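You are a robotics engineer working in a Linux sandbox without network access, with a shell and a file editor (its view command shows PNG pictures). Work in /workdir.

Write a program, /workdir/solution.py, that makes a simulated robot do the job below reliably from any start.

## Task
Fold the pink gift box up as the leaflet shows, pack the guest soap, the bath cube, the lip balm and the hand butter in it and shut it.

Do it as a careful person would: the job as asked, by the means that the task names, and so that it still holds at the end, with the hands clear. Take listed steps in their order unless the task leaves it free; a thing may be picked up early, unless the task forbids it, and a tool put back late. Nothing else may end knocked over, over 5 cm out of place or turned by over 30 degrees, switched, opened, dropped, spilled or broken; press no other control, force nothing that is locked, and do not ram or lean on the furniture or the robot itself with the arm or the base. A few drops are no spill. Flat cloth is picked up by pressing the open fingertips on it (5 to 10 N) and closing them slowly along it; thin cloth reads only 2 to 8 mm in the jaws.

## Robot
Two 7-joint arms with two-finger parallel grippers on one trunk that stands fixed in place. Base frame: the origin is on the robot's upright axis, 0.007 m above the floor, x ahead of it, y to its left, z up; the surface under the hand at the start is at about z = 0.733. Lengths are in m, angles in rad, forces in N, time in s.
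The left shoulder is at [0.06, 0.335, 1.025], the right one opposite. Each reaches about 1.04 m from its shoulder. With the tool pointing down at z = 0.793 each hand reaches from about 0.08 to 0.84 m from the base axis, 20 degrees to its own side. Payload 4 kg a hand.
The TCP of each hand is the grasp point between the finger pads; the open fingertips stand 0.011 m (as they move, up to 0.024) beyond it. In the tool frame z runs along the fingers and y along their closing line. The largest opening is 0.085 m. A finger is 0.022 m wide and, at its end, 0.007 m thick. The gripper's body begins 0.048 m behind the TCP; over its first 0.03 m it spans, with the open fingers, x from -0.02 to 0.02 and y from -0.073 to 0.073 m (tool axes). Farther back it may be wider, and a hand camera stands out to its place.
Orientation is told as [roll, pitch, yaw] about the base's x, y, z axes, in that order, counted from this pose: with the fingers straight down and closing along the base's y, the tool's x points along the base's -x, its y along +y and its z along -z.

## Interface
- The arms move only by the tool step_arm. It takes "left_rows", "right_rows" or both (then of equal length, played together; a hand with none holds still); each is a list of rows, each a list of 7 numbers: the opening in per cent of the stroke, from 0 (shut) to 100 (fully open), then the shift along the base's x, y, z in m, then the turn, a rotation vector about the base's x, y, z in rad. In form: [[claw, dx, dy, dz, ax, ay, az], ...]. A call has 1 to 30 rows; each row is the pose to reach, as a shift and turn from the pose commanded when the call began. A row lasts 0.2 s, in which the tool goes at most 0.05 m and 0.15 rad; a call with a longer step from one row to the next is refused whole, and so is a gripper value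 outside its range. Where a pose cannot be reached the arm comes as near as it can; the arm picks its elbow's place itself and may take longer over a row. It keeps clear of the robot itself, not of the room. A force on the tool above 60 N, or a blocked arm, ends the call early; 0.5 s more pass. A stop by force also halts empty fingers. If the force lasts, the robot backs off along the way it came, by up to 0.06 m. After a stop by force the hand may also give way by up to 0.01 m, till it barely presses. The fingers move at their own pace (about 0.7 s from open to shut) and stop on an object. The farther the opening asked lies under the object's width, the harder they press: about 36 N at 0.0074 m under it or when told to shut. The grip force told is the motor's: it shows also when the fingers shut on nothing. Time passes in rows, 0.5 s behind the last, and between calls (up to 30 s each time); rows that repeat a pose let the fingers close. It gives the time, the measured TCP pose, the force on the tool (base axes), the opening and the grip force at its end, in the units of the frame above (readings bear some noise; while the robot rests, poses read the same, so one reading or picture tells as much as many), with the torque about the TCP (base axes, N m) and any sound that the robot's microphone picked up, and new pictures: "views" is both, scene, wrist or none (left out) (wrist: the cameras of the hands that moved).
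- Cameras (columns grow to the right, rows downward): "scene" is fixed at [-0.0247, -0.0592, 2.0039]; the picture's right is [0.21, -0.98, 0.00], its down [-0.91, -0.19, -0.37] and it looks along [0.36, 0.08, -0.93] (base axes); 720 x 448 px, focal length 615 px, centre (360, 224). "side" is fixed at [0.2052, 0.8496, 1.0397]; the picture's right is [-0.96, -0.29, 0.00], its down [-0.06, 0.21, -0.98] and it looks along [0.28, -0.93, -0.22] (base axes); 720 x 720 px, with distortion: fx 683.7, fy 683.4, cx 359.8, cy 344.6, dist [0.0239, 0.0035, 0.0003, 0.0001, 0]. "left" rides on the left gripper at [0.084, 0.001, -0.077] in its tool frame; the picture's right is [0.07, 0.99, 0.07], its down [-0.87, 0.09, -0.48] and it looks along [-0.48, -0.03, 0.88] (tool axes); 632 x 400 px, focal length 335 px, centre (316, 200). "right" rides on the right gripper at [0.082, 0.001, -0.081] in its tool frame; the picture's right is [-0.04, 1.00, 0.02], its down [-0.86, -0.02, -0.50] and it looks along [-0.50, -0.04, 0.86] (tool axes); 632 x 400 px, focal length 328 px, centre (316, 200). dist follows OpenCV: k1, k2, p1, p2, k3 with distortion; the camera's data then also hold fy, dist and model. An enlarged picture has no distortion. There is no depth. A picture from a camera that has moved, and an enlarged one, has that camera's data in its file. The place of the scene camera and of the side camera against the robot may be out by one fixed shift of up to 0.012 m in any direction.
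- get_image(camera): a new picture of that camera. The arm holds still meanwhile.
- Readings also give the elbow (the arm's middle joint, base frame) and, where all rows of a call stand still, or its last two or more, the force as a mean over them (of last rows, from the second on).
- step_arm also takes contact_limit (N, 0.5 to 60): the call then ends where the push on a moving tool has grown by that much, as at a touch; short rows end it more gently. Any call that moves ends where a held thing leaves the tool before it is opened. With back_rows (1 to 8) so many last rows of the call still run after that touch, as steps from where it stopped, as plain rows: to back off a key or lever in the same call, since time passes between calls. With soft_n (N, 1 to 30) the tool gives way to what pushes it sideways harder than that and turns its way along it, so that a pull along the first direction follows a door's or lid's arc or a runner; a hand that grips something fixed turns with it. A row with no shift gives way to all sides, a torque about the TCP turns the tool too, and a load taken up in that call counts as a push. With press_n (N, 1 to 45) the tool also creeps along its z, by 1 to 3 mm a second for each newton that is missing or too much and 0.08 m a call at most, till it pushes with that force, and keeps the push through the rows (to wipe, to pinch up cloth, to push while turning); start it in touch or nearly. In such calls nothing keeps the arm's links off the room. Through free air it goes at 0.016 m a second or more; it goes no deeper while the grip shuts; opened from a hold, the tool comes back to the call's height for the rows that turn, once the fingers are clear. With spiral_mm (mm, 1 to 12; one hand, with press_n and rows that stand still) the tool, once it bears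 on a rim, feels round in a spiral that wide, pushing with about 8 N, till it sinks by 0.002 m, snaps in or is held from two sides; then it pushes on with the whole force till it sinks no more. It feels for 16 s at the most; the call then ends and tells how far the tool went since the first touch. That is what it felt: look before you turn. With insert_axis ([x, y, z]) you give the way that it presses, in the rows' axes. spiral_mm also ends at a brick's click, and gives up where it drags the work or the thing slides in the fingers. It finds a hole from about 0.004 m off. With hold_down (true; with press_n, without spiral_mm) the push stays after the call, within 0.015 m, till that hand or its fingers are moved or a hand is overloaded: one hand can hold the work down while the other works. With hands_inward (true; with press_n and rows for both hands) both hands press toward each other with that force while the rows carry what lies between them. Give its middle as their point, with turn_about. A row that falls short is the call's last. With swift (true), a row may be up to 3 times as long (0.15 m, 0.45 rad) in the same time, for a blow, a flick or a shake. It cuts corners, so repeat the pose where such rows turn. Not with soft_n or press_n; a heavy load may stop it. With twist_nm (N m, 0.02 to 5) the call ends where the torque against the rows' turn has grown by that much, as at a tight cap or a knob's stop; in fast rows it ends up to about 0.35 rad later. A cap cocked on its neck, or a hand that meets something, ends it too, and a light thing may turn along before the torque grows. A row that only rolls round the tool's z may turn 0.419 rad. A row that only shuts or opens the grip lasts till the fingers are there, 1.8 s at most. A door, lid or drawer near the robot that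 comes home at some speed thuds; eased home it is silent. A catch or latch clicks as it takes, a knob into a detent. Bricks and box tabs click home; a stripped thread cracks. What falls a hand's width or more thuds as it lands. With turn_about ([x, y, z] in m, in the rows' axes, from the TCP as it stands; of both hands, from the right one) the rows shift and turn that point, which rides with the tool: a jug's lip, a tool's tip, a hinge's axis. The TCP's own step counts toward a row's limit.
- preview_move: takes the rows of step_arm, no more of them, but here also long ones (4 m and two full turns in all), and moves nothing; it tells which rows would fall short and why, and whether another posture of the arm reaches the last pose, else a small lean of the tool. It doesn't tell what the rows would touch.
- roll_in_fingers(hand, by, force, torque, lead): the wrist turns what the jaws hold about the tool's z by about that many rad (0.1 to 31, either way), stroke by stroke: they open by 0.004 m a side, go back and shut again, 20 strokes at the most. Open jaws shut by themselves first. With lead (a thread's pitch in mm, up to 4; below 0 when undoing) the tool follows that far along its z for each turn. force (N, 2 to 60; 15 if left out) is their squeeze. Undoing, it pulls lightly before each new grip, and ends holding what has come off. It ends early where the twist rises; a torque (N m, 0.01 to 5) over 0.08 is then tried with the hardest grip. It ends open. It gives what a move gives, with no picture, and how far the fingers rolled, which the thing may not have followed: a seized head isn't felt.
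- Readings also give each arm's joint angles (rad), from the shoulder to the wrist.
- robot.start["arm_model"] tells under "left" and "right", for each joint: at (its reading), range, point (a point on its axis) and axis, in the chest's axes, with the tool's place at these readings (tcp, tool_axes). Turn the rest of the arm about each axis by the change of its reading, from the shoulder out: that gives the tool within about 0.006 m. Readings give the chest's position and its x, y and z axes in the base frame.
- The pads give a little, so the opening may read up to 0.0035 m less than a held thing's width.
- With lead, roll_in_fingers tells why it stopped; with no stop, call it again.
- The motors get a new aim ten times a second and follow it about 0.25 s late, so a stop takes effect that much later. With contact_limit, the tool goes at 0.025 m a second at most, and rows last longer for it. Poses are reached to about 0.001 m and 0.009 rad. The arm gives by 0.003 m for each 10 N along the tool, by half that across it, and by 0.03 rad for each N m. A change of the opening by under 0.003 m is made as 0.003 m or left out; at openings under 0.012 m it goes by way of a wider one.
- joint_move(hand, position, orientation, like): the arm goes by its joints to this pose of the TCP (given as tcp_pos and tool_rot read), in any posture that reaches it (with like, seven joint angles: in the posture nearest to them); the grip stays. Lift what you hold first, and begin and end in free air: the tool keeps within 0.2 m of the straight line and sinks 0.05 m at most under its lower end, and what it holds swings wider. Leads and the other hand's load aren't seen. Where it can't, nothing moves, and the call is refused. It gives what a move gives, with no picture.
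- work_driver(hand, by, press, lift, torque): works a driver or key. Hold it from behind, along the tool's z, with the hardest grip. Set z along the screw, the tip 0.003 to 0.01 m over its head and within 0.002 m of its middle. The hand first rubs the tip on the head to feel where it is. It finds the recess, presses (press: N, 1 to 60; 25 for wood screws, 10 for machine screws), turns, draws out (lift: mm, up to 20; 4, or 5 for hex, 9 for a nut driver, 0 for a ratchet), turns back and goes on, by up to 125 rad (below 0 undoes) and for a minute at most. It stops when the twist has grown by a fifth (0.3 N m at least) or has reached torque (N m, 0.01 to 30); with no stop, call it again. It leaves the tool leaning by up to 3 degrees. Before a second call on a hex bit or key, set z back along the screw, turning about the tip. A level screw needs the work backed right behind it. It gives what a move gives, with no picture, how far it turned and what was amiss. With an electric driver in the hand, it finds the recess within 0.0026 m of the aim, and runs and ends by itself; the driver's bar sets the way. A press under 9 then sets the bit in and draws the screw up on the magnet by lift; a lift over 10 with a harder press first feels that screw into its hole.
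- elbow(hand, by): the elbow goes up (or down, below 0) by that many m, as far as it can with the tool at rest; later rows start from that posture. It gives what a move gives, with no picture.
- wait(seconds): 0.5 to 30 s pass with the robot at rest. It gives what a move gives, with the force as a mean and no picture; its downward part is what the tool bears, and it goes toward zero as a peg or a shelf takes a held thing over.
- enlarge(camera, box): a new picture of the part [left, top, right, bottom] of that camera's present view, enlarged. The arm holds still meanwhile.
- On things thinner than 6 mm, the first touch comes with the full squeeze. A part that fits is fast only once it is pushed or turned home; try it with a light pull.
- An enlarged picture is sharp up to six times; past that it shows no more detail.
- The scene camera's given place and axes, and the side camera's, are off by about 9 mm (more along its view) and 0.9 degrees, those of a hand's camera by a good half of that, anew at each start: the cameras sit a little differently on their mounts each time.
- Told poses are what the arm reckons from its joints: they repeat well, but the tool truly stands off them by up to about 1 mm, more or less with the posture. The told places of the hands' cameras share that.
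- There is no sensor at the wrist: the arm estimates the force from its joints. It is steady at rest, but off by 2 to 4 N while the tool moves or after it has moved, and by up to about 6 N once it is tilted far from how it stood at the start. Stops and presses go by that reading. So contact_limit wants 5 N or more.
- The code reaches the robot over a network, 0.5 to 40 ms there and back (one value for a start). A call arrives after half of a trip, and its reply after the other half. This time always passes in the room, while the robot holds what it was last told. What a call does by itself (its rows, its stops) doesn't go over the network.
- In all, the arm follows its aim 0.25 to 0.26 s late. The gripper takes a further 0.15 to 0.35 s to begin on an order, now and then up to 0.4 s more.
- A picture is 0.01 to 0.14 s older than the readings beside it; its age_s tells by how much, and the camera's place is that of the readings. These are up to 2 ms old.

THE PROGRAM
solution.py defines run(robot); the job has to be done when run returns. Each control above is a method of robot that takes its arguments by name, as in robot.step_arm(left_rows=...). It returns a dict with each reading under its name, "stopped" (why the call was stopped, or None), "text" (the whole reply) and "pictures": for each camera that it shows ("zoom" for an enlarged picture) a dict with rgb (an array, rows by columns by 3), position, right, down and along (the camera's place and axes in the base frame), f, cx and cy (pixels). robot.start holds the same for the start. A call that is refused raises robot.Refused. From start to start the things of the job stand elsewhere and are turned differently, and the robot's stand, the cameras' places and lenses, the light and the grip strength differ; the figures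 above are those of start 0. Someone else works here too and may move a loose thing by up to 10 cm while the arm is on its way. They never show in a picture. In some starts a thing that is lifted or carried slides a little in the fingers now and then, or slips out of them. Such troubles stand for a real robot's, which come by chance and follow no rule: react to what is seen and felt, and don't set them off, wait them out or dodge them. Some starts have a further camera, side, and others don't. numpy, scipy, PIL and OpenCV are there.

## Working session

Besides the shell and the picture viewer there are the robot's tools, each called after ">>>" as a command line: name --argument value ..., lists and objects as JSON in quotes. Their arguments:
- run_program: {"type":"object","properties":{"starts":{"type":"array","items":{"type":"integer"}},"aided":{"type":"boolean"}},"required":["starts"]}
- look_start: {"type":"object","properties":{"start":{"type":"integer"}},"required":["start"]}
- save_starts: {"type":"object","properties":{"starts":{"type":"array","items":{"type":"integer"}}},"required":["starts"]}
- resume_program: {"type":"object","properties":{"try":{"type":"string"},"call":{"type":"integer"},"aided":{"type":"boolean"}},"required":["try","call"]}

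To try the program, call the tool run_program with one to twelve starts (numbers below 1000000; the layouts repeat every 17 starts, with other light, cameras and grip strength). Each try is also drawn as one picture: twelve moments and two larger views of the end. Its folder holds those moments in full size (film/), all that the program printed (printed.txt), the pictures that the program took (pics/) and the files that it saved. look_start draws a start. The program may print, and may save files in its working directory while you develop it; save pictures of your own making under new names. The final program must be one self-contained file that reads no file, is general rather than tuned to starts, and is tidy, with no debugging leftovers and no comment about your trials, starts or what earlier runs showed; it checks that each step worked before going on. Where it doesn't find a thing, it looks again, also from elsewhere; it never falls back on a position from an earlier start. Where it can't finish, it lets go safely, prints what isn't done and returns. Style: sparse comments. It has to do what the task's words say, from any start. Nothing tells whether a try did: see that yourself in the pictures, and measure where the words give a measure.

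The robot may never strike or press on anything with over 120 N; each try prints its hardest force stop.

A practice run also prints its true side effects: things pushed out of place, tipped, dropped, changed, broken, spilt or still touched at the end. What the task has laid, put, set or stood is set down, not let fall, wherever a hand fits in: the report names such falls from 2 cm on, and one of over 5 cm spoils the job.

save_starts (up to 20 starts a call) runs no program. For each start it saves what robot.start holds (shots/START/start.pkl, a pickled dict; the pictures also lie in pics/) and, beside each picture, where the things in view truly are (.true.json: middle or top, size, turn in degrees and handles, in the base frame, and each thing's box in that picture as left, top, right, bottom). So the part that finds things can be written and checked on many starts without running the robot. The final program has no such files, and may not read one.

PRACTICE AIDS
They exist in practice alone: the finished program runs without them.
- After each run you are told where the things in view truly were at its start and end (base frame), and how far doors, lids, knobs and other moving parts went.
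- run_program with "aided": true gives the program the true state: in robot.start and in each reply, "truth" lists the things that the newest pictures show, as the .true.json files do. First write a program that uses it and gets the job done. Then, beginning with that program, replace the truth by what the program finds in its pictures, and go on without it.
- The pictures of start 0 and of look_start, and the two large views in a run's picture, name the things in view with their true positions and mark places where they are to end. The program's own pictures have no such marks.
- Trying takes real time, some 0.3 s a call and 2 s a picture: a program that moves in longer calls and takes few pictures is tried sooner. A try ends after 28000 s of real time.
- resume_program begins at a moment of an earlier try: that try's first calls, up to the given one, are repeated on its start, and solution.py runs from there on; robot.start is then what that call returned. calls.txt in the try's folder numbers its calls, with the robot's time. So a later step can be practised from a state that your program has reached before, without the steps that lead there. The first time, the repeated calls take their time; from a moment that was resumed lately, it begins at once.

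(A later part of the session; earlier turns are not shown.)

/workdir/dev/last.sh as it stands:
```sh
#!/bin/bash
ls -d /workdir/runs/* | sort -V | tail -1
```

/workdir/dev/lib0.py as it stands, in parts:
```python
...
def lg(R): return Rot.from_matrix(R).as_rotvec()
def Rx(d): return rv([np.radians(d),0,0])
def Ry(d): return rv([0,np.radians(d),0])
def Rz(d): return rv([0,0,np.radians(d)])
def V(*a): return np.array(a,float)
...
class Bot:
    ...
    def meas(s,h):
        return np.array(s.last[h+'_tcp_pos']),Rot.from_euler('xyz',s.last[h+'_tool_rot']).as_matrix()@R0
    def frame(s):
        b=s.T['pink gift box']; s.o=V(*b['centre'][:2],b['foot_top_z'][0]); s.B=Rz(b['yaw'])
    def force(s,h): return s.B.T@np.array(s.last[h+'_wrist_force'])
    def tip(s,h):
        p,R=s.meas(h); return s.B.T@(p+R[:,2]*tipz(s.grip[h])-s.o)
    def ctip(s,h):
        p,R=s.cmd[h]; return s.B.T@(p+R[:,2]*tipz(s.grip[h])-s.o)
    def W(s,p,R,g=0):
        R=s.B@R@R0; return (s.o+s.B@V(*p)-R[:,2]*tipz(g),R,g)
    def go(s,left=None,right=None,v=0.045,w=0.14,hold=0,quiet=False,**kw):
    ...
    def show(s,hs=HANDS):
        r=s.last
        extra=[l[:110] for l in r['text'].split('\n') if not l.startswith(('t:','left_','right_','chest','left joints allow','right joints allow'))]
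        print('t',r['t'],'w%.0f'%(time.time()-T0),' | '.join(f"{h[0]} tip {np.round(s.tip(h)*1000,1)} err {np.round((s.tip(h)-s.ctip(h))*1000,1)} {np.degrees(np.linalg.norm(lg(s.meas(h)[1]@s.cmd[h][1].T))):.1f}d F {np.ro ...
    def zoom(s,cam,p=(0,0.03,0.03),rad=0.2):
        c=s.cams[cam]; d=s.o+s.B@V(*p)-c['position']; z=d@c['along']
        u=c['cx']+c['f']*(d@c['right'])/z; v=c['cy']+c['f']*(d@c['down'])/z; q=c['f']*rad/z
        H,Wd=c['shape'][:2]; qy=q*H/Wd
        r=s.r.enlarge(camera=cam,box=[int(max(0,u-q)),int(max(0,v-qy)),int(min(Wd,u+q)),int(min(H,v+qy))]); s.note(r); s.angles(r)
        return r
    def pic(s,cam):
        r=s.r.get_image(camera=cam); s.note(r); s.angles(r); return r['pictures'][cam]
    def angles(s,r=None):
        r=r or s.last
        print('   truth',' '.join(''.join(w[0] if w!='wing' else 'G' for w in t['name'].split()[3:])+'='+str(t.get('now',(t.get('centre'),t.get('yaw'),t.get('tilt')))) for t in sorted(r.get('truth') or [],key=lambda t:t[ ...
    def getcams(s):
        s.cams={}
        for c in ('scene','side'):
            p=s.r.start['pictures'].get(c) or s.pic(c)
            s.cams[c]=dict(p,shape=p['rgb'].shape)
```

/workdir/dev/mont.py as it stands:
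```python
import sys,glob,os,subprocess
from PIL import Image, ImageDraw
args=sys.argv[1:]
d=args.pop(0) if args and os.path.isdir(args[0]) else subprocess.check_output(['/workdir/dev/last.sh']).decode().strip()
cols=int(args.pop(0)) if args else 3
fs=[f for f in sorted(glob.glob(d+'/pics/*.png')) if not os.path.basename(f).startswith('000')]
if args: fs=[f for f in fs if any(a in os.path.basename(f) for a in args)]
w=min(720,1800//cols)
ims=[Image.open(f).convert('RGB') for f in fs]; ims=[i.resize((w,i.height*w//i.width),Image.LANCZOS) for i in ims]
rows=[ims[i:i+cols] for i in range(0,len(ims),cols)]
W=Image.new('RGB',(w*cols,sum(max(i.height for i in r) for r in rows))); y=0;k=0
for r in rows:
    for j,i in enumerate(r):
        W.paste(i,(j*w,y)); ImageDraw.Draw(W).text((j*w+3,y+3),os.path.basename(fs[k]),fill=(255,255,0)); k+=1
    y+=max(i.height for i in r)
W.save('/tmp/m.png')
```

>>> run_program --starts '[1]' --aided true

```text
start 1: the program ran to its end; ended at 35 s after 24 calls; force stops 0; side effects: gift box is still touched; picture: runs/007_start1/film.png
truly, at the start (base frame, m): pink gift box middle [0.464, 0.179, 0.736], turned -106.0 degrees; guest soap middle [0.473, -0.147, 0.749], turned -16.0 degrees; pink gift box inside top [0.467, 0.178, 0.738], turned -106.0 degrees; bath cube middle [0.357, -0.168, 0.75], turned -116.0 degrees; lip balm middle [0.384, -0.109, 0.748], turned -110.0 degrees; hand butter middle [0.447, -0.203, 0.75], turned -110.0 degrees; pink gift box left outer wall middle [0.496, 0.294, 0.736], turned to -0.0 degrees (shut 90.0, open 0.0); pink gift box back wall middle [0.544, 0.156, 0.736], turned to -0.0 degrees (shut 90.0, open 0.0); pink gift box left back ear middle [0.573, 0.263, 0.736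], turned to 0.0 degrees (shut 90.0, open 0.0); pink gift box left wall top middle [0.505, 0.325, 0.736], turned to 0.0 degrees (shut 90.0, open 0.0); pink gift box front wall middle [0.384, 0.201, 0.736], turned to 0.0 degrees (shut 90.0, open 0.0); pink gift box left front ear middle [0.416, 0.308, 0.736], turned to -0.0 degrees (shut 90.0, open 0.0); pink gift box left inner wall middle [0.514, 0.356, 0.736], turned to 0.0 degrees (shut 90.0, open 0.0); pink gift box left lid wing middle [0.65, 0.23, 0.736], turned to 0.0 degrees (shut 90.0, open 0.0); pink gift box lid middle [0.622, 0.134, 0.736], turned to -0.0 degrees (shut 90.0, open 0.0); pink gift box right outer wall middle [0.431, 0.063, 0.736], turned to -0.0 degrees (shut 90.0, open 0.0)
truly, at the end (base frame, m): pink gift box middle [0.467, 0.178, 0.736], turned -106.0 degrees; guest soap middle [0.473, -0.147, 0.749], turned -16.0 degrees; pink gift box inside top [0.47, 0.176, 0.738], turned -106.0 degrees; bath cube middle [0.357, -0.168, 0.75], turned -116.0 degrees; lip balm middle [0.384, -0.109, 0.748], turned -110.0 degrees; hand butter middle [0.447, -0.203, 0.75], turned -110.0 degrees; pink gift box back wall middle [0.547, 0.155, 0.736], turned to 0.0 degrees (shut 90.0, open 0.0); pink gift box front wall middle [0.387, 0.2, 0.737], turned to 1.2 degrees (shut 90.0, open 0.0); pink gift box right front ear middle [0.358, 0.092, 0.737], turned to 0.0 degrees (shut 90.0, open 0.0); pink gift box right back ear middle [0.515, 0.049, 0.736], turned to 0.0 degrees (shut 90.0, open 0.0); pink gift box right outer wall middle [0.434, 0.062, 0.736], turned to 0.0 degrees (shut 90.0, open 0.0); pink gift box lid middle [0.625, 0.133, 0.736], turned to -0.0 degrees (shut 90.0, open 0.0); pink gift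 box left back ear middle [0.575, 0.263, 0.736], turned to 0.0 degrees (shut 90.0, open 0.0); pink gift box left outer wall middle [0.499, 0.293, 0.736], turned to 0.0 degrees (shut 90.0, open 0.0); pink gift box left front ear middle [0.418, 0.307, 0.737], turned to 0.0 degrees (shut 90.0, open 0.0); pink gift box right wall top middle [0.426, 0.031, 0.736], turned to -0.0 degrees (shut 90.0, open 0.0)
truly, parts that move: pink gift box left outer wall turns from 90 (shut) to 0 (open) degrees: -0 at the start, -0 to -0 on the way, 0 at the end; pink gift box back wall turns from 90 (shut) to 0 (open) degrees: -0 at the start, -0 to -0 on the way, 0 at the end; pink gift box left back ear turns from 90 (shut) to 0 (open) degrees: 0 at the start, 0 to 0 on the way, 0 at the end; pink gift box left wall top turns from 90 (shut) to 0 (open) degrees: 0 at the start, 0 to 0 on the way, 0 at the end; pink gift box front wall turns from 90 (shut) to 0 (open) degrees: 0 at the start, 0 to 1.3 on the way, 1.2 at the end; pink gift box left front ear turns from 90 (shut) to 0 (open) degrees: -0 at the start, -0 to -0 on the way, 0 at the end; pink gift box left inner wall turns from 90 (shut) to 0 (open) degrees: 0 at the start, 0 to 0 on the way, 0 at the end; pink gift box left lid wing turns from 90 (shut) to 0 (open) degrees: 0 at the start, 0 to 0 on the way, 0 at the end
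1.3
t 11.8 w21 l tip [24.9 42.6  3.7] err [-0.1  2.6  4.7] 0.3d F [-1.5  3.   7.8] gap 0.0 | r tip [  25.  -115.5    6.7] err [0.  0.3 0.5] 0.2d F [ 1.5 -0.3  1. ] gap 0.0
   truth =([0.467, 0.177, 0.736], -106.0, 0) fw=1.2
t 12.9 w23 l tip [24.9 42.6  3.7] err [-0.1  2.6  4.7] 0.3d F [-1.3  3.2  7.8] gap 0.0 | r tip [  25.1 -112.4   12.5] err [ 0.1 -0.   0.7] 0.1d F [ 0.5  0.7 -0.3] gap 0.0
   truth =([0.467, 0.177, 0.736], -106.0, 0) fw=1.2
t 14.3 w26 l tip [24.8 42.4  3.7] err [-0.2  2.4  4.7] 0.3d F [-1.5  2.9  7.9] gap 0.0 | r tip [ 25.4 -99.6  22.4] err [ 0.4 -0.3  0.6] 0.1d F [1.1 0.6 0.5] gap 0.0
   truth =([0.467, 0.177, 0.736], -106.0, 0) fw=1.2
t 15.8 w28 l tip [24.8 42.4  3.7] err [-0.2  2.4  4.7] 0.3d F [-1.5  2.8  7.9] gap 0.0 | r tip [ 24.8 -81.5  29.5] err [-0.2  0.  -0.1] 0.2d F [-0.6  0.7 -0.7] gap 0.0
   truth =([0.467, 0.177, 0.736], -106.0, 0) fw=1.2
   truth =([0.467, 0.177, 0.736], -106.0, 0) fw=1.2
t 17.5 w32 r tip [  24.9 -112.5   12.2] err [-0.1 -0.1  0.4] 0.3d F [ 0.3 -0.1  0.1] gap 0.0
   truth =([0.467, 0.178, 0.736], -106.0, 0) fw=1.2
t 19.4 w36 l tip [24.8 42.3  3.7] err [-0.2  2.3  4.7] 0.3d F [-1.5  2.6  8.1] gap 0.0 | r tip [ 25.1 -65.1  36.2] err [ 0.1 -0.5  0.4] 0.1d F [ 0.5  0.4 -0.4] gap 0.0
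   truth =([0.467, 0.178, 0.736], -106.0, 0) fw=1.2
t 21.8 w40 r tip [  24.8 -106.9   16.2] err [-0.2 -0.1 -0.8] 0.2d F [-0.3  1.8  1.9] gap 0.0
   truth =([0.467, 0.178, 0.736], -106.0, 0) fw=1.2
t 23.6 w43 l tip [24.8 42.2  3.7] err [-0.2  2.2  4.7] 0.3d F [-1.4  2.5  8. ] gap 0.0 | r tip [ 25.5 -46.6  34.9] err [ 0.5 -0.1 -0.8] 0.2d F [ 0.2 -0.9  0.6] gap 0.0
   truth =([0.467, 0.178, 0.736], -106.0, 0) fw=1.2
t 25.3 w46 r tip [  25.  -106.9   16.3] err [ 0.  -0.1 -0.7] 0.3d F [ 1.2  1.5 -0.7] gap 0.0
   truth =([0.467, 0.178, 0.736], -106.0, 0) fw=1.2
t 28.0 w51 l tip [24.8 42.2  3.7] err [-0.2  2.2  4.7] 0.3d F [-1.3  2.5  8. ] gap 0.0 | r tip [ 25.1 -30.4  28.9] err [ 0.1 -0.9 -0.6] 0.2d F [0.3 1.5 1.6] gap 0.0
   truth =([0.467, 0.178, 0.736], -106.0, 0) fw=1.2
   truth =([0.467, 0.178, 0.736], -106.0, 0) fw=1.2
t 29.7 w55 r tip [  24.6 -106.8   16.1] err [-0.4  0.  -0.9] 0.2d F [-0.9 -1.3  0.9] gap 0.0
   truth =([0.467, 0.178, 0.736], -106.0, 0) fw=1.2
   truth =([0.467, 0.178, 0.736], -106.0, 0) fw=1.2
   truth =([0.467, 0.178, 0.736], -106.0, 0) fw=1.2
t 35.2 w65 l tip [24.9 42.1  3.7] err [-0.1  2.1  4.7] 0.3d F [-1.5  2.3  8. ] gap 0.0 | r tip [  24.6 -106.8   16.2] err [-0.4 -0.1 -0.9] 0.2d F [-1.3 -1.4  0.9] gap 0.0
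```

```bash
cd /workdir; d=$(dev/last.sh); grep -v '^\(left_\|right_\|chest\|t:\)' $d/printed.txt | head -c -1900; python3 dev/mont.py 3 zoom
```

```text
t 7.2 w9 l tip [25.2 40.2  3.6] err [0.2 0.2 4.6] 0.2d F [-1.9 -2.4  8.7] gap 0.0 | r tip [  25.2 -130.3    0.3] err [ 0.2 -0.3 -0. ] 0.2d F [1.2 0.6 0.1] gap 0.0
t 8.1 w10 l tip [25.2 40.3  3.6] err [0.2 0.3 4.6] 0.2d F [-1.7 -2.3  8.8] gap 0.0 | r tip [  25.2 -122.6    0.9] err [ 0.2 -0.6  0.6] 0.3d F [-0.7  0.9  1.2] gap 0.0
t 8.8 w12 l tip [24.9 41.6  3.6] err [-0.1  1.6  4.6] 0.3d F [-1.3 -0.4  7.9] gap 0.0 | r tip [  24.5 -121.2    1. ] err [-0.5 -1.2  0.7] 0.3d F [ 0.7 -1.6  1.1] gap 0.0
t 9.5 w14 l tip [25.  42.1  3.6] err [-0.   2.1  4.6] 0.2d F [-1.3  1.7  8.2] gap 0.0 | r tip [  24.7 -120.6    1.1] err [-0.3 -2.6  0.8] 0.4d F [-0.1 -3.2 -0.4] gap 0.0
t 10.2 w16 l tip [24.9 42.2  3.6] err [-0.1  2.2  4.6] 0.3d F [-1.3  2.   8.1] gap 0.0 | r tip [  24.6 -120.4    1.1] err [-0.4 -3.4  0.8] 0.4d F [ 0.7 -4.2 -0.1] gap 0.0
   truth =([0.465, 0.178, 0.736], -106.0, 0)
t 10.9 w19 l tip [25.  42.5  3.7] err [-0.   2.5  4.7] 0.3d F [-1.1  2.6  7.9] gap 0.0 | r tip [  25.8 -119.     2.4] err [ 0.8 -2.3 -0.9] 0.2d F [-1.1 -4.4 -1.5] gap 0.0
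   truth =([0.466, 0.178, 0.736], -106.0, 0) fw=1.3
t 11.8 w21 l tip [24.9 42.6  3.7] err [-0.1  2.6  4.7] 0.3d F [-1.5  3.   7.8] gap 0.0 | r tip [  25.  -115.5    6.7] err [0.  0.3 0.5] 0.2d F [ 1.5 -0.3  1. ] gap 0.0
   truth =([0.467, 0.177, 0.736], -106.0, 0) fw=1.2
t 12.9 w23 l tip [24.9 42.6  3.7] err [-0.1  2.6  4.7] 0.3d F [-1.3  3.2  7.8] gap 0.0 | r tip [  25.1 -112.4   12.5] err [ 0.1 -0.   0.7] 0.1d F [ 0.5  0.7 -0.3] gap 0.0
   truth =([0.467, 0.177, 0.736], -106.0, 0) fw=1.2
t 14.3 w26 l tip [24.8 42.4  3.7] err [-0.2  2.4  4.7] 0.3d F [-1.5  2.9  7.9] gap 0.0 | r tip [ 25.4 -99.6  22.4] err [ 0.4 -0.3  0.6] 0.1d F [1.1 0.6 0
```

View /tmp/m.png

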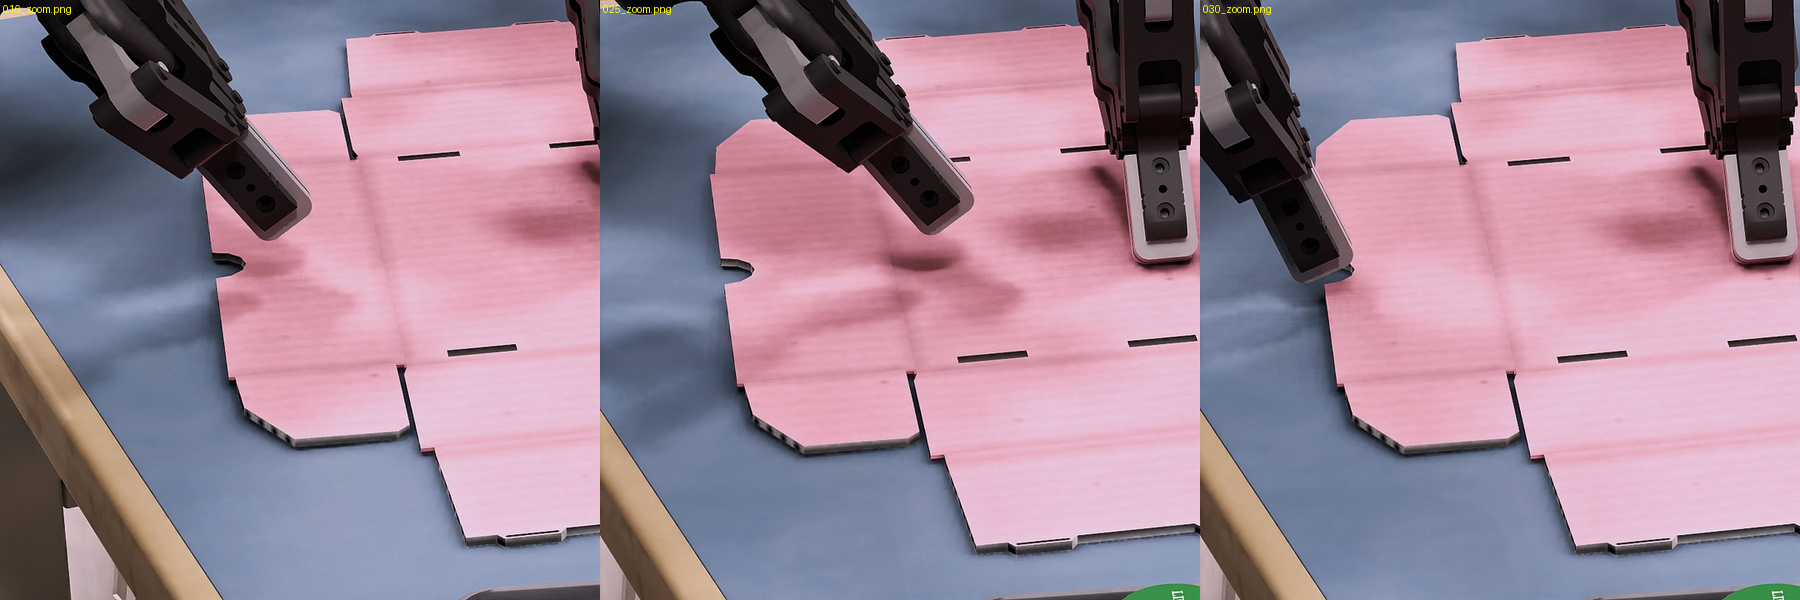

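```bash
cd /workdir; cat > dev/e1.py <<'EOF'
def run(robot):
    b=Bot(robot); b.frame(); b.getcams(); W=b.W
    Rh=Ry(-35)@Rz(90); Rl=Rz(90); X=.025
    b.go(right=W((X,-.135,.12),Rl),left=W((-.1,0.04,.2),Rh),quiet=True)
    b.go(left=W((X,0.04,.012),Rh),right=W((X,-.13,.005),Rl),quiet=True)
    r=b.go(left=W((X,0.04,-.006),Rh),right=W((X,-.13,-.0003),Rl),v=.005,hold=1)
    b.go(right=W((X,-.113,-.0003),Rl),v=.004,quiet=True); b.show()
    b.pic('right')
    b.go(right=[W((X,-.1125,.006),Rl),W((X,-.111,.014),Rl)],v=.008,quiet=True); b.show(); b.angles()
    b.go(right=W((X,-.135,.014),Rl),quiet=True); b.show(); b.angles()
    def arc(a,L=.046):
        t=np.radians(a); al=35
        R=Rx(al)
        e=V(X,-.054,.0015)+Rx(-a)@V(0,-L,-.0015)
        return W(e+R@V(0,-.011,0),R@Rl)
    if b.T['front wall']['now']<4: return
    def under(y,z,al): return W(V(X,y,z)+Rx(al)@V(0,-.011,0),Rx(al)@Rl)
    b.go(right=[under(-.12,.002,5),under(-.109,.002,5),under(-.106,.012,25),arc(30)],v=.01); b.angles()
    for top in (40,60,80,100,120,135):
        b.go(right=[arc(x) for x in np.linspace(30,top,6)],v=.015,quiet=True);b.show(); b.angles()
        if top==120: b.zoom('side',(.05,-.05,.03),.1)
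        b.go(right=[arc(x) for x in np.linspace(top-10,20,4)],v=.03,quiet=True); b.angles()
    b.last=robot.wait(seconds=5); b.angles()
    b.zoom('side',(.05,-.05,.03),.1)
EOF
cat dev/lib0.py dev/e1.py > solution.py
```

```text
(no output)
```

>>> run_program --starts '[1]' --aided true

```text
start 1: the program ran to its end; ended at 9 s after 7 calls; force stops 0; side effects: gift box is still touched; picture: runs/008_start1/film.png
truly, at the start (base frame, m): pink gift box middle [0.464, 0.179, 0.736], turned -106.0 degrees; guest soap middle [0.473, -0.147, 0.749], turned -16.0 degrees; pink gift box inside top [0.467, 0.178, 0.738], turned -106.0 degrees; bath cube middle [0.357, -0.168, 0.75], turned -116.0 degrees; lip balm middle [0.384, -0.109, 0.748], turned -110.0 degrees; hand butter middle [0.447, -0.203, 0.75], turned -110.0 degrees; pink gift box left outer wall middle [0.496, 0.294, 0.736], turned to -0.0 degrees (shut 90.0, open 0.0); pink gift box back wall middle [0.544, 0.156, 0.736], turned to -0.0 degrees (shut 90.0, open 0.0); pink gift box left back ear middle [0.573, 0.263, 0.736], turned to 0.0 degrees (shut 90.0, open 0.0); pink gift box left wall top middle [0.505, 0.325, 0.736], turned to 0.0 degrees (shut 90.0, open 0.0); pink gift box front wall middle [0.384, 0.201, 0.736], turned to 0.0 degrees (shut 90.0, open 0.0); pink gift box left front ear middle [0.416, 0.308, 0.736], turned to -0.0 degrees (shut 90.0, open 0.0); pink gift box left inner wall middle [0.514, 0.356, 0.736], turned to 0.0 degrees (shut 90.0, open 0.0); pink gift box left lid wing middle [0.65, 0.23, 0.736], turned to 0.0 degrees (shut 90.0, open 0.0); pink gift box lid middle [0.622, 0.134, 0.736], turned to -0.0 degrees (shut 90.0, open 0.0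); pink gift box right outer wall middle [0.431, 0.063, 0.736], turned to -0.0 degrees (shut 90.0, open 0.0)
truly, at the end (base frame, m): pink gift box middle [0.468, 0.177, 0.736], turned -106.0 degrees; guest soap middle [0.473, -0.147, 0.749], turned -16.0 degrees; pink gift box inside top [0.472, 0.176, 0.738], turned -106.0 degrees; bath cube middle [0.357, -0.168, 0.75], turned -116.0 degrees; lip balm middle [0.384, -0.109, 0.748], turned -110.0 degrees; hand butter middle [0.447, -0.203, 0.75], turned -110.0 degrees; pink gift box back wall middle [0.548, 0.155, 0.736], turned to 0.0 degrees (shut 90.0, open 0.0); pink gift box front wall middle [0.388, 0.199, 0.737], turned to 0.8 degrees (shut 90.0, open 0.0); pink gift box right front ear middle [0.36, 0.092, 0.737], turned to 0.0 degrees (shut 90.0, open 0.0); pink gift box right back ear middle [0.517, 0.048, 0.736], turned to 0.0 degrees (shut 90.0, open 0.0); pink gift box right outer wall middle [0.436, 0.062, 0.736], turned to 0.0 degrees (shut 90.0, open 0.0); pink gift box lid middle [0.626, 0.133, 0.736], turned to -0.0 degrees (shut 90.0, open 0.0); pink gift box left back ear middle [0.576, 0.262, 0.736], turned to 0.0 degrees (shut 90.0, open 0.0); pink gift box left outer wall middle [0.5, 0.293, 0.736], turned to 0.0 degrees (shut 90.0, open 0.0); pink gift box right wall top middle [0.427, 0.03, 0.736], turned to -0.0 degrees (shut 90.0, open 0.0); pink gift box left front ear middle [0.419, 0.306, 0.737], turned to 0.0 degrees (shut 90.0, open 0.0)
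truly, parts that move: pink gift box left outer wall turns from 90 (shut) to 0 (open) degrees: -0 at the start, -0 to -0 on the way, 0 at the end; pink gift box back wall turns from 90 (shut) to 0 (open) degrees: -0 at the start, -0 to -0 on the way, 0 at the end; pink gift box left back ear turns from 90 (shut) to 0 (open) degrees: 0 at the start, 0 to 0 on the way, 0 at the end; pink gift box left wall top turns from 90 (shut) to 0 (open) degrees: 0 at the start, 0 to 0 on the way, 0 at the end; pink gift box front wall turns from 90 (shut) to 0 (open) degrees: 0 at the start, 0 to 0.8 on the way, 0.8 at the end; pink gift box left front ear turns from 90 (shut) to 0 (open) degrees: -0 at the start, -0 to -0 on the way, 0 at the end; pink gift box left inner wall turns from 90 (shut) to 0 (open) degrees: 0 at the start, 0 to 0 on the way, 0 at the end; pink gift box left lid wing turns from 90 (shut) to 0 (open) degrees: 0 at the start, 0 to 0 on the way, 0 at the end
t 5.9 w7 l tip [25.2 39.8  3.5] err [ 0.2 -0.2  9.5] 0.4d F [-3.1 -4.5 17.3] gap 0.0 | r tip [  25.4 -130.5   -0.1] err [ 0.4 -0.5  0.2] 0.2d F [-0.1  1.   0.1] gap 0.0
t 7.4 w12 l tip [24.8 42.9  3.4] err [-0.2  2.9  9.4] 0.6d F [-1.7  0.6 15.2] gap 0.0 | r tip [  25.1 -118.7   -0.1] err [ 0.1 -5.7  0.2] 0.5d F [-0.1 -6.6  0.3] gap 0.0
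   truth =([0.467, 0.178, 0.736], -106.0, 0)
t 8.6 w15 l tip [24.7 43.5  3.5] err [-0.3  3.5  9.5] 0.7d F [-2.   1.  15.3] gap 0.0 | r tip [  25.4 -111.1   13.7] err [ 0.4 -0.1 -0.3] 0.2d F [-0.6 -0.4 -1. ] gap 0.0
   truth =([0.468, 0.177, 0.736], -106.0, 0) fw=0.8
t 9.3 w16 l tip [24.7 43.5  3.5] err [-0.3  3.5  9.5] 0.7d F [-1.8  1.2 15.2] gap 0.0 | r tip [  25.2 -135.6   13.9] err [ 0.2 -0.6 -0.1] 0.2d F [-2.6  0.9 -0.7] gap 0.0
   truth =([0.468, 0.177, 0.736], -106.0, 0) fw=0.8
```

```bash
cd /workdir; d=$(dev/last.sh); grep -v '^\(left_\|right_\|chest\|t:\)' $d/printed.txt | head -c -1900; python3 dev/mont.py 3 zoom
```

```text
Traceback (most recent call last):
    fh = fp.fileno()
         ^^^^^^^^^
AttributeError: '_idat' object has no attribute 'fileno'

During handling of the above exception, another exception occurred:

Traceback (most recent call last):
  File "/workdir/dev/mont.py", line 16, in <module>
    W.save('/tmp/m.png')
    ~~~~~~^^^^^^^^^^^^^^
ValueError: cannot write empty image
```

```bash
cd /workdir; python3 - <<'EOF'
s=open('dev/lib0.py').read()
s=s.replace("""for h in hs),*extra)""","""for h in hs),*extra,s.ang(r))""")
s=s.replace("""        print('   truth',' '.join(""","""        print('   truth',s.ang(r))
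    def ang(s,r):
        return (' '.join(""")
s=s.replace("""f"{h[0]} tip {np.round(s.tip(h)*1000,1)} err {np.round((s.tip(h)-s.ctip(h))*1000,1)} {np.degrees(np.linalg.norm(lg(s.meas(h)[1]@s.cmd[h][1].T))):.1f}d F {np.round(s.force(h),1)} gap {r[h+'_finger_gap']*1000:.1f}\"""",
"""f"{h[0]} {fm(s.tip(h)*1000)} e{fm((s.tip(h)-s.ctip(h))*1000)} F{fm(s.force(h))} g{r[h+'_finger_gap']*1000:.1f}\"""")
s=s.replace("def V(","def fm(v): return '['+' '.join('%.1f'%x for x in v)+']'\ndef V(")
s=s.replace("str(t.get('now',(t.get('centre'),t.get('yaw'),t.get('tilt'))))","str(t['now'] if 'now' in t else fm(1000*s.B.T@(V(*t['centre'])-s.o))+'%s/%s'%(t.get('yaw'),t.get('tilt')))")
open('dev/lib0.py','w').write(s)
EOF
cat > dev/e1.py <<'EOF'
def run(robot):
    b=Bot(robot); b.frame(); b.getcams(); W=b.W
    Rh=Ry(-35)@Rz(90); Rl=Rz(90); X=.04
    b.go(right=W((X,-.135,.12),Rl),left=W((-.1,0.04,.2),Rh),quiet=True)
    b.go(left=W((X,0.04,.012),Rh),right=W((X,-.13,.005),Rl),quiet=True)
    r=b.go(left=W((X,0.04,-.008),Rh),right=W((X,-.13,-.0003),Rl),v=.005,hold=1)
    b.go(right=W((X,-.113,-.0003),Rl),v=.004,quiet=True); b.show()
    b.pic('right')
    for z in np.arange(.001,.0081,.001):
        b.go(right=W((X,-.113,z),Rl),hold=2)
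    b.go(right=W((X,-.14,.02),Rl)); b.go(right=W((X,-.10,.02),Rl));b.go(right=W((X,-.10,.001),Rl)); b.go(right=W((X,-.10,.02),Rl))
    b.frame()
    def pad(y,z,al,g=60):
        R=Rx(al)@Rz(0)
        return W(V(X,y,z)+R@V(0,.0426*g/100,0),R,g)
    b.go(right=[pad(-.13,.02,12)],hold=4)
    b.go(right=[pad(-.12,.004,12),pad(-.12,.0005,12)],v=.01)
    b.go(right=pad(-.102,.0005,12),v=.004); b.show()
    b.zoom('side',(.05,-.1,.01),.05)
    for z in np.arange(.002,.0101,.001):
        b.go(right=pad(-.102,z,12),hold=2)
    b.zoom('side',(.05,-.1,.01),.05)
EOF
cat dev/lib0.py dev/e1.py > solution.py
cat > dev/out.sh <<'EOF'
#!/bin/bash
cd /workdir; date; d=$(dev/last.sh); head -c -${1:-1700} $d/printed.txt
EOF
chmod +x dev/out.sh
```

```text
(no output)
```

>>> run_program --starts '[1]' --aided true

```text
start 1: the program ran to its end; ended at 38 s after 31 calls; force stops 0; side effects: gift box is still touched; gift box front is still touched; picture: runs/009_start1/film.png
truly, at the start (base frame, m): pink gift box middle [0.464, 0.179, 0.736], turned -106.0 degrees; guest soap middle [0.473, -0.147, 0.749], turned -16.0 degrees; pink gift box inside top [0.467, 0.178, 0.738], turned -106.0 degrees; bath cube middle [0.357, -0.168, 0.75], turned -116.0 degrees; lip balm middle [0.384, -0.109, 0.748], turned -110.0 degrees; hand butter middle [0.447, -0.203, 0.75], turned -110.0 degrees; pink gift box left outer wall middle [0.496, 0.294, 0.736], turned to -0.0 degrees (shut 90.0, open 0.0); pink gift box back wall middle [0.544, 0.156, 0.736], turned to -0.0 degrees (shut 90.0, open 0.0); pink gift box left back ear middle [0.573, 0.263, 0.736], turned to 0.0 degrees (shut 90.0, open 0.0); pink gift box left wall top middle [0.505, 0.325, 0.736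], turned to 0.0 degrees (shut 90.0, open 0.0); pink gift box front wall middle [0.384, 0.201, 0.736], turned to 0.0 degrees (shut 90.0, open 0.0); pink gift box left front ear middle [0.416, 0.308, 0.736], turned to -0.0 degrees (shut 90.0, open 0.0); pink gift box left inner wall middle [0.514, 0.356, 0.736], turned to 0.0 degrees (shut 90.0, open 0.0); pink gift box left lid wing middle [0.65, 0.23, 0.736], turned to 0.0 degrees (shut 90.0, open 0.0); pink gift box lid middle [0.622, 0.134, 0.736], turned to -0.0 degrees (shut 90.0, open 0.0); pink gift box right outer wall middle [0.431, 0.063, 0.736], turned to -0.0 degrees (shut 90.0, open 0.0)
truly, at the end (base frame, m): pink gift box middle [0.467, 0.177, 0.736], turned -106.0 degrees; guest soap middle [0.473, -0.147, 0.749], turned -16.0 degrees; pink gift box inside top [0.471, 0.176, 0.738], turned -106.0 degrees; bath cube middle [0.357, -0.168, 0.75], turned -116.0 degrees; lip balm middle [0.384, -0.109, 0.748], turned -110.0 degrees; hand butter middle [0.447, -0.203, 0.75], turned -110.0 degrees; pink gift box front wall middle [0.387, 0.199, 0.739], turned to 6.2 degrees (shut 90.0, open 0.0); pink gift box back wall middle [0.547, 0.155, 0.736], turned to 0.0 degrees (shut 90.0, open 0.0); pink gift box right front ear middle [0.358, 0.092, 0.739], turned to 0.0 degrees (shut 90.0, open 0.0); pink gift box right back ear middle [0.516, 0.048, 0.736], turned to 0.0 degrees (shut 90.0, open 0.0); pink gift box right outer wall middle [0.435, 0.062, 0.736], turned to 0.0 degrees (shut 90.0, open 0.0); pink gift box lid middle [0.625, 0.133, 0.736], turned to -0.0 degrees (shut 90.0, open 0.0); pink gift box right wall top middle [0.426, 0.03, 0.736], turned to -0.0 degrees (shut 90.0, open 0.0); pink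 gift box left back ear middle [0.575, 0.262, 0.736], turned to 0.0 degrees (shut 90.0, open 0.0); pink gift box right lid wing middle [0.599, 0.036, 0.736], turned to 0.0 degrees (shut 90.0, open 0.0); pink gift box left outer wall middle [0.499, 0.293, 0.736], turned to 0.0 degrees (shut 90.0, open 0.0)
truly, parts that move: pink gift box left outer wall turns from 90 (shut) to 0 (open) degrees: -0 at the start, -0 to -0 on the way, 0 at the end; pink gift box back wall turns from 90 (shut) to 0 (open) degrees: -0 at the start, -0 to -0 on the way, 0 at the end; pink gift box left back ear turns from 90 (shut) to 0 (open) degrees: 0 at the start, 0 to 0 on the way, 0 at the end; pink gift box left wall top turns from 90 (shut) to 0 (open) degrees: 0 at the start, 0 to 0 on the way, 0 at the end; pink gift box front wall turns from 90 (shut) to 0 (open) degrees: 0 at the start, 0 to 6.2 on the way, 6.2 at the end; pink gift box left front ear turns from 90 (shut) to 0 (open) degrees: -0 at the start, -0 to -0 on the way, -0 at the end; pink gift box left inner wall turns from 90 (shut) to 0 (open) degrees: 0 at the start, 0 to 0 on the way, 0 at the end; pink gift box left lid wing turns from 90 (shut) to 0 (open) degrees: 0 at the start, 0 to 0 on the way, 0 at the end
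0]-106.0/0
t 11.0 w16 r [40.0 -119.2 1.0] e[-0.0 -6.2 -1.0] F[-1.2 -7.2 0.3] g0.0 =[0.4 2.2 1.0]-106.0/0 fw=1.1
t 12.1 w19 r [40.1 -119.1 1.9] e[0.1 -6.1 -1.1] F[-0.8 -4.4 0.3] g0.0 =[0.4 2.2 1.0]-106.0/0 fw=2.0
t 13.2 w21 r [40.0 -119.2 2.7] e[-0.0 -6.2 -1.3] F[-0.9 -4.3 -0.7] g0.0 =[1.4 2.5 1.0]-106.0/0 fw=2.8
t 14.3 w23 r [39.7 -119.0 3.4] e[-0.3 -6.0 -1.6] F[-0.6 -4.3 -1.1] g0.0 =[1.4 2.5 1.0]-106.0/0 fw=3.5
t 15.5 w26 r [39.8 -119.1 4.8] e[-0.2 -6.1 -1.2] F[-0.6 -3.9 -1.7] g0.0 =[1.4 2.5 1.0]-106.0/0 fw=4.6
t 16.6 w28 r [40.1 -118.9 5.7] e[0.1 -5.9 -1.3] F[-0.4 -4.8 -1.3] g0.0 =[1.4 2.5 1.0]-106.0/0 fw=4.6
t 17.7 w30 r [39.6 -113.6 7.8] e[-0.4 -0.6 -0.2] F[-0.3 0.5 0.3] g0.0 =[1.4 2.5 1.0]-106.0/0 fw=0.9
t 19.1 w32 r [39.7 -140.3 19.2] e[-0.3 -0.3 -0.8] F[-1.3 0.8 -1.2] g0.0 =[1.4 2.5 1.0]-106.0/0 fw=0.9
t 19.8 w33 r [40.0 -100.8 19.3] e[0.0 -0.8 -0.7] F[-1.0 1.4 0.0] g0.0 =[1.4 2.5 1.0]-106.0/0 fw=0.9
t 20.6 w34 r [39.1 -99.6 2.7] e[-0.9 0.4 1.7] F[1.3 -1.0 5.4] g0.0 =[1.4 2.5 1.0]-106.0/0
t 21.3 w35 r [40.7 -99.5 19.4] e[0.7 0.5 -0.6] F[0.6 -1.5 1.4] g0.0 =[1.4 2.5 1.0]-106.0/0
t 25.0 w40 r [40.0 -105.1 25.3] e[0.0 -0.1 0.0] F[-0.7 -0.1 -0.1] g51.7 =[0.0 0.0 1.0]-106.0/0
t 26.8 w43 r [39.8 -95.0 6.2] e[-0.2 0.0 0.4] F[0.0 2.1 2.3] g51.7 =[0.0 0.0 1.0]-106.0/0
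t 28.3 w45 r [39.8 -84.0 6.0] e[-0.2 -7.0 0.2] F[3.1 -6.2 3.1] g52.8 =[0.0 0.0 1.0]-106.0/0
t 28.3 w45 l [37.4 40.6 3.3] e[-1.3 3.1 11.3] F[-1.8 1.5 19.2] g0.0 | r [39.8 -84.0 6.0] e[-0.2 -7.0 0.2] F[3.1 -6.2 3.1] g52.8 =[0.0 0.0 1.0]-106.0/0
   truth =[0.0 0.0 1.0]-106.0/0
t 29.5 w48 r [39.8 -84.0 6.0] e[-0.2 -7.0 -1.3] F[2.0 -6.2 0.1] g52.8 =[0.0 0.0 1.0]-106.0/0
t 30.6 w50 r [40.1 -83.7 6.7] e[0.1 -6.7 -1.6] F[1.0 -6.2 -0.6] g52.4 =[0.0 0.0 1.0]-106.0/0
t 31.7 w52 r [40.0 -83.7 7.2] e[-0.0 -6.7 -2.1] F[1.3 -5.6 -1.0] g52.4 =[-0.3 1.0 1.0]-106.0/0 fw=1.1
t 32.8 w54 r [40.1 -83.6 7.9] e[0.1 -6.6 -2.4] F[0.9 -5.9 -1.8] g52.4 =[-0.3 1.0 1.0]-106.0/0 fw=2.0
t 33.9 w56 r [40.3 -83.5 8.6] e[0.3 -6.5 -2.7] F[0.7 -5.8 -1.8] g52.4 =[-0.3 1.0 1.0]-106.0/0 fw=2.8
t 35.0 w58 r [40.3 -83.2 10.3] e[0.3 -6.2 -2.0] F[0.6 -7.3 -1.7] g52.4 =[-0.3 1.0 1.0]-106.0/0 fw=4.2
t 36.1 w60 r [40.3 -83.2 10.5] e[0.3 -6.2 -2.8] F[1.1 -6.2 -1.8] g52.4 =[-0.3 1.0 1.0]-106.0/0 fw=4.3
t 37.2 w62 r [40.4 -83.1 11.2] e[0.4 -6.1 -3.1] F[2.3 -5.9 -2.1] g52.4 =[-0.3 1.0 1.0]-106.0/0 fw=5.2
t 38.4 w63 r [40.2 -83.1 12.3] e[0.2 -6.1 -3.0] F[0.9 -4.8 -0.8] g52.4 =[-0.3 1.0 1.0]-106.0/0 fw=6.2
   truth =[-0.3 1.0 1.0]-106.0/0 fw=6.2
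```

```bash
cd /workdir; dev/out.sh; python3 dev/mont.py 3 zoom
```

```text
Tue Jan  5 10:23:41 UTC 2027
t 7.3 w7 l [39.1 40.2 3.4] e[-0.9 0.2 11.4] F[-3.8 -4.8 21.5] g0.0 | r [40.2 -130.5 -0.2] e[0.2 -0.5 0.1] F[1.7 -0.5 0.4] g0.0 =[0.0 0.0 1.0]-106.0/0
t 8.8 w10 l [38.6 42.7 3.3] e[-1.4 2.7 11.3] F[-2.1 0.5 19.4] g0.0 | r [39.5 -119.7 -0.1] e[-0.5 -6.7 0.2] F[-0.4 -6.5 0.3] g0.0 =[0.4 2.2 1.0]-106.0/0
   truth =[0.4 2.2 1.0]-106.0/0
t 9.9 w14 r [39.4 -119.6 -0.1] e[-0.6 -6.6 -1.1] F[0.3 -6.7 -0.5] g0.0 =[0.4 2.2 1.0]-106.0/0
t 11.0 w16 r [40.0 -119.2 1.0] e[-0.0 -6.2 -1.0] F[-1.2 -7.2 0.3] g0.0 =[0.4 2.2 1.0]-106.0/0 fw=1.1
t 12.1 w19 r [40.1 -119.1 1.9] e[0.1 -6.1 -1.1] F[-0.8 -4.4 0.3] g0.0 =[0.4 2.2 1.0]-106.0/0 fw=2.0
t 13.2 w21 r [40.0 -119.2 2.7] e[-0.0 -6.2 -1.3] F[-0.9 -4.3 -0.7] g0.0 =[1.4 2.5 1.0]-106.0/0 fw=2.8
t 14.3 w23 r [39.7 -119.0 3.4] e[-0.3 -6.0 -1.6] F[-0.6 -4.3 -1.1] g0.0 =[1.4 2.5 1.0]-106.0/0 fw=3.5
t 15.5 w26 r [39.8 -119.1 4.8] e[-0.2 -6.1 -1.2] F[-0.6 -3.9 -1.7] g0.0 =[1.4 2.5 1.0]-106.0/0 fw=4.6
t 16.6 w28 r [40.1 -118.9 5.7] e[0.1 -5.9 -1.3] F[-0.4 -4.8 -1.3] g0.0 =[1.4 2.5 1.0]-106.0/0 fw=4.6
t 17.7 w30 r [39.6 -113.6 7.8] e[-0.4 -0.6 -0.2] F[-0.3 0.5 0.3] g0.0 =[1.4 2.5 1.0]-106.0/0 fw=0.9
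t 19.1 w32 r [39.7 -140.3 19.2] e[-0.3 -0.3 -0.8] F[-1.3 0.8 -1.2] g0.0 =[1.4 2.5
```

```bash
cd /workdir; tail -4 runs/009_start1/calls.txt; cat > dev/e3.py <<'EOF'
def run(robot):
    b=Bot(robot); b.o=V(.466,.177,.735); b.B=Rz(-106); W=b.W; X=.04
    b.pic('right')
    def pad(y,z,al,g=60):
        R=Rx(al)@Rz(0)
        return W(V(X,y,z)+R@V(0,.0426*g/100,0),R,g)
    b.cmd['right']=pad(-.102,.010,12)[:2]; b.grip['right']=60
    b.show()
    for a in (12,14,17,20,24,28,33,38,44,50):
        t=np.radians(a)
        b.go(right=pad(-.054-.049*np.cos(t),.002+.049*np.sin(t),12+(a-10)*.8),hold=2); print(b.last['right_moment'])
    b.getcams()
    b.zoom('side',(.05,-.08,.02),.07)
EOF
cat dev/lib0.py dev/e3.py > solution.py
```

```text
28 36.1 s step_arm
29 37.2 s step_arm
30 38.4 s step_arm
31 38.4 s enlarge
```

>>> resume_program --try "009_start1" --call 30 --aided true

```text
start 1: the program ran to its end; ended at 50 s after 14 calls; force stops 0; side effects: gift box is still touched; picture: runs/010_start1/film.png
truly, at the start (base frame, m): pink gift box middle [0.464, 0.179, 0.736], turned -106.0 degrees; guest soap middle [0.473, -0.147, 0.749], turned -16.0 degrees; pink gift box inside top [0.467, 0.178, 0.738], turned -106.0 degrees; bath cube middle [0.357, -0.168, 0.75], turned -116.0 degrees; lip balm middle [0.384, -0.109, 0.748], turned -110.0 degrees; hand butter middle [0.447, -0.203, 0.75], turned -110.0 degrees; pink gift box left outer wall middle [0.496, 0.294, 0.736], turned to -0.0 degrees (shut 90.0, open 0.0); pink gift box back wall middle [0.544, 0.156, 0.736], turned to -0.0 degrees (shut 90.0, open 0.0); pink gift box left back ear middle [0.573, 0.263, 0.736], turned to 0.0 degrees (shut 90.0, open 0.0); pink gift box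 left wall top middle [0.505, 0.325, 0.736], turned to 0.0 degrees (shut 90.0, open 0.0); pink gift box front wall middle [0.384, 0.201, 0.736], turned to 0.0 degrees (shut 90.0, open 0.0); pink gift box left front ear middle [0.416, 0.308, 0.736], turned to -0.0 degrees (shut 90.0, open 0.0); pink gift box left inner wall middle [0.514, 0.356, 0.736], turned to 0.0 degrees (shut 90.0, open 0.0); pink gift box left lid wing middle [0.65, 0.23, 0.736], turned to 0.0 degrees (shut 90.0, open 0.0); pink gift box lid middle [0.622, 0.134, 0.736], turned to -0.0 degrees (shut 90.0, open 0.0); pink gift box right outer wall middle [0.431, 0.063, 0.736], turned to -0.0 degrees (shut 90.0, open 0.0)
truly, at the end (base frame, m): pink gift box middle [0.467, 0.177, 0.736], turned -106.0 degrees; guest soap middle [0.473, -0.147, 0.749], turned -16.0 degrees; pink gift box inside top [0.471, 0.176, 0.738], turned -106.0 degrees; bath cube middle [0.357, -0.168, 0.75], turned -116.0 degrees; lip balm middle [0.384, -0.109, 0.748], turned -110.0 degrees; hand butter middle [0.447, -0.203, 0.75], turned -110.0 degrees; pink gift box back wall middle [0.547, 0.155, 0.736], turned to 0.0 degrees (shut 90.0, open 0.0); pink gift box front wall middle [0.387, 0.199, 0.736], turned to 0.0 degrees (shut 90.0, open 0.0); pink gift box right back ear middle [0.516, 0.048, 0.736], turned to 0.0 degrees (shut 90.0, open 0.0); pink gift box right front ear middle [0.358, 0.092, 0.736], turned to 0.0 degrees (shut 90.0, open 0.0); pink gift box right outer wall middle [0.435, 0.061, 0.736], turned to 0.0 degrees (shut 90.0, open 0.0); pink gift box lid middle [0.625, 0.133, 0.736], turned to -0.0 degrees (shut 90.0, open 0.0); pink gift box right wall top middle [0.426, 0.03, 0.736], turned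 to -0.0 degrees (shut 90.0, open 0.0); pink gift box left back ear middle [0.575, 0.262, 0.736], turned to 0.0 degrees (shut 90.0, open 0.0); pink gift box right lid wing middle [0.599, 0.036, 0.736], turned to 0.0 degrees (shut 90.0, open 0.0); pink gift box left outer wall middle [0.499, 0.293, 0.736], turned to 0.0 degrees (shut 90.0, open 0.0)
truly, parts that move: pink gift box left outer wall turns from 90 (shut) to 0 (open) degrees: -0 at the start, -0 to -0 on the way, 0 at the end; pink gift box back wall turns from 90 (shut) to 0 (open) degrees: -0 at the start, -0 to -0 on the way, 0 at the end; pink gift box left back ear turns from 90 (shut) to 0 (open) degrees: 0 at the start, 0 to 0 on the way, 0 at the end; pink gift box left wall top turns from 90 (shut) to 0 (open) degrees: 0 at the start, 0 to 0 on the way, 0 at the end; pink gift box front wall turns from 90 (shut) to 0 (open) degrees: 0 at the start, 0 to 9.8 on the way, 0 at the end; pink gift box left front ear turns from 90 (shut) to 0 (open) degrees: -0 at the start, -0 to -0 on the way, -0 at the end; pink gift box left inner wall turns from 90 (shut) to 0 (open) degrees: 0 at the start, 0 to 0 on the way, 0 at the end; pink gift box left lid wing turns from 90 (shut) to 0 (open) degrees: 0 at the start, 0 to 0 on the way, 0 at the end
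   truth =[-0.3 1.0 1.0]-106.0/0 fw=6.2
t 38.4 w89 l [37.7 41.3 3.5] e[0.0 0.0 0.0] F[-1.2 2.1 19.1] g0.0 | r [40.2 -83.2 12.3] e[0.2 -6.2 -3.0] F[0.9 -4.8 -0.8] g52.4 =[-0.3 1.0 1.0]-106.0/0 fw=6.2
t 39.5 w92 r [40.5 -82.8 15.6] e[0.5 -5.7 -2.6] F[-0.5 -6.1 -2.0] g52.4 =[-0.3 1.0 1.0]-106.0/0 fw=8.6
[0.26, 0.04, -0.03]
t 40.6 w94 r [40.6 -82.6 17.6] e[0.6 -5.8 -2.9] F[0.3 -5.9 -3.1] g52.4 =[-0.3 1.0 1.0]-106.0/0 fw=9.8
[0.35, 0.23, 0.04]
t 41.7 w97 r [40.0 -77.0 23.9] e[0.0 -0.5 -0.2] F[0.5 0.3 0.3] g51.7 =[-0.3 1.0 1.0]-105.0/0
[0.37, 0.19, -0.01]
t 42.8 w99 r [40.2 -76.4 27.2] e[0.2 -0.4 -0.3] F[-0.3 0.2 0.7] g51.7 =[-0.3 1.0 1.0]-105.0/0
[0.33, 0.23, 0.17]
t 43.9 w101 r [40.0 -75.2 31.9] e[-0.0 0.0 -0.1] F[0.8 1.1 0.8] g51.7 =[-0.3 1.0 1.0]-105.0/0
[0.43, 0.29, 0.02]
t 45.0 w103 r [40.2 -74.7 35.7] e[0.2 -0.3 -0.6] F[1.5 0.2 -0.2] g51.7 =[-0.3 1.0 1.0]-105.0/0
[0.27, 0.16, 0.18]
t 46.1 w105 r [40.1 -73.7 41.4] e[0.1 -0.7 -0.2] F[1.2 0.0 0.6] g51.7 =[-0.3 1.0 1.0]-105.0/0
[0.27, 0.15, 0.04]
t 47.4 w107 r [40.1 -71.7 46.3] e[0.1 -0.2 -0.3] F[1.6 0.0 0.1] g51.7 =[-0.3 1.0 1.0]-105.0/0
[0.44, 0.07, 0.11]
t 48.5 w110 r [40.1 -69.4 52.3] e[0.1 0.0 0.1] F[1.1 0.8 -0.2] g51.7 =[-0.3 1.0 1.0]-106.0/0
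[0.22, 0.24, 0.04]
t 49.6 w112 r [39.9 -67.5 57.0] e[-0.1 -0.4 -0.3] F[0.6 0.6 -0.5] g51.7 =[-0.3 1.0 1.0]-106.0/0
[0.17, 0.12, -0.02]
   truth =[-0.3 1.0 1.0]-106.0/0
   truth =[-0.3 1.0 1.0]-106.0/0
   truth =[-0.3 1.0 1.0]-106.0/0
```

```bash
cd /workdir; dev/out.sh; dev/last.sh; python3 dev/mont.py 3 zoom
```

```text
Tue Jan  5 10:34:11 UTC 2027
/workdir/runs/010_start1
```

```bash
cd /workdir; cat > dev/e1.py <<'EOF'
def run(robot):
    b=Bot(robot); b.frame(); b.getcams(); W=b.W
    Rh=Rx(-10)@Ry(-35)@Rz(90); X=.04
    def pad(y,z,al,g=35):
        R=Rx(al)@Rz(0)
        return W(V(X,y,z)+R@V(0,.0426*g/100,0),R,g)
    b.go(right=pad(-.12,.1,12),left=W((-.1,0.04,.2),Rh),quiet=True)
    b.go(left=W((X,0.045,.012),Rh),right=pad(-.118,.004,10),quiet=True)
    r=b.go(left=W((X,0.045,-.011),Rh),right=pad(-.118,.0005,10),v=.005,hold=1)
    b.go(right=pad(-.091,.0005,10),v=.005,quiet=True); b.pic('right'); b.show()
    for a in (5,10,15,20,25,30,40,50):
        t=np.radians(a); u=V(-np.cos(t),np.sin(t)); n=V(np.sin(t),np.cos(t))
        p=V(-.054,.0005)+u*(.056-.019)+n*min(.005,a*.0004)
        p[1]+=.010*np.sin(t)
        b.go(right=pad(*p,10+max(0,a-10)*.5),hold=1,v=.004)
    b.zoom('side',(.05,-.08,.02),.07)
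    if b.T['front wall']['now']<10: return
    def arc(a,L=.046,al=35):
        e=V(0,-.054,.0015)+Rx(-a)@V(0,-L,-.0015)
        return pad(e[1],e[2],al)
    b.go(right=[arc(45,.066),arc(10,.07)],v=.01)
    b.go(right=[arc(10)],v=.01)
    for top in (60,80,100,120,135):
        b.go(right=[arc(x) for x in np.linspace(30,top,6)],v=.015,quiet=True);b.show()
        if top==120: b.zoom('side',(.05,-.05,.03),.1)
        b.go(right=[arc(x) for x in np.linspace(top-10,20,6)],v=.03)
    b.last=robot.wait(seconds=5); b.angles()
    b.zoom('side',(.05,-.05,.03),.1)
EOF
cat dev/lib0.py dev/e1.py > solution.py
```

```text
(no output)
```

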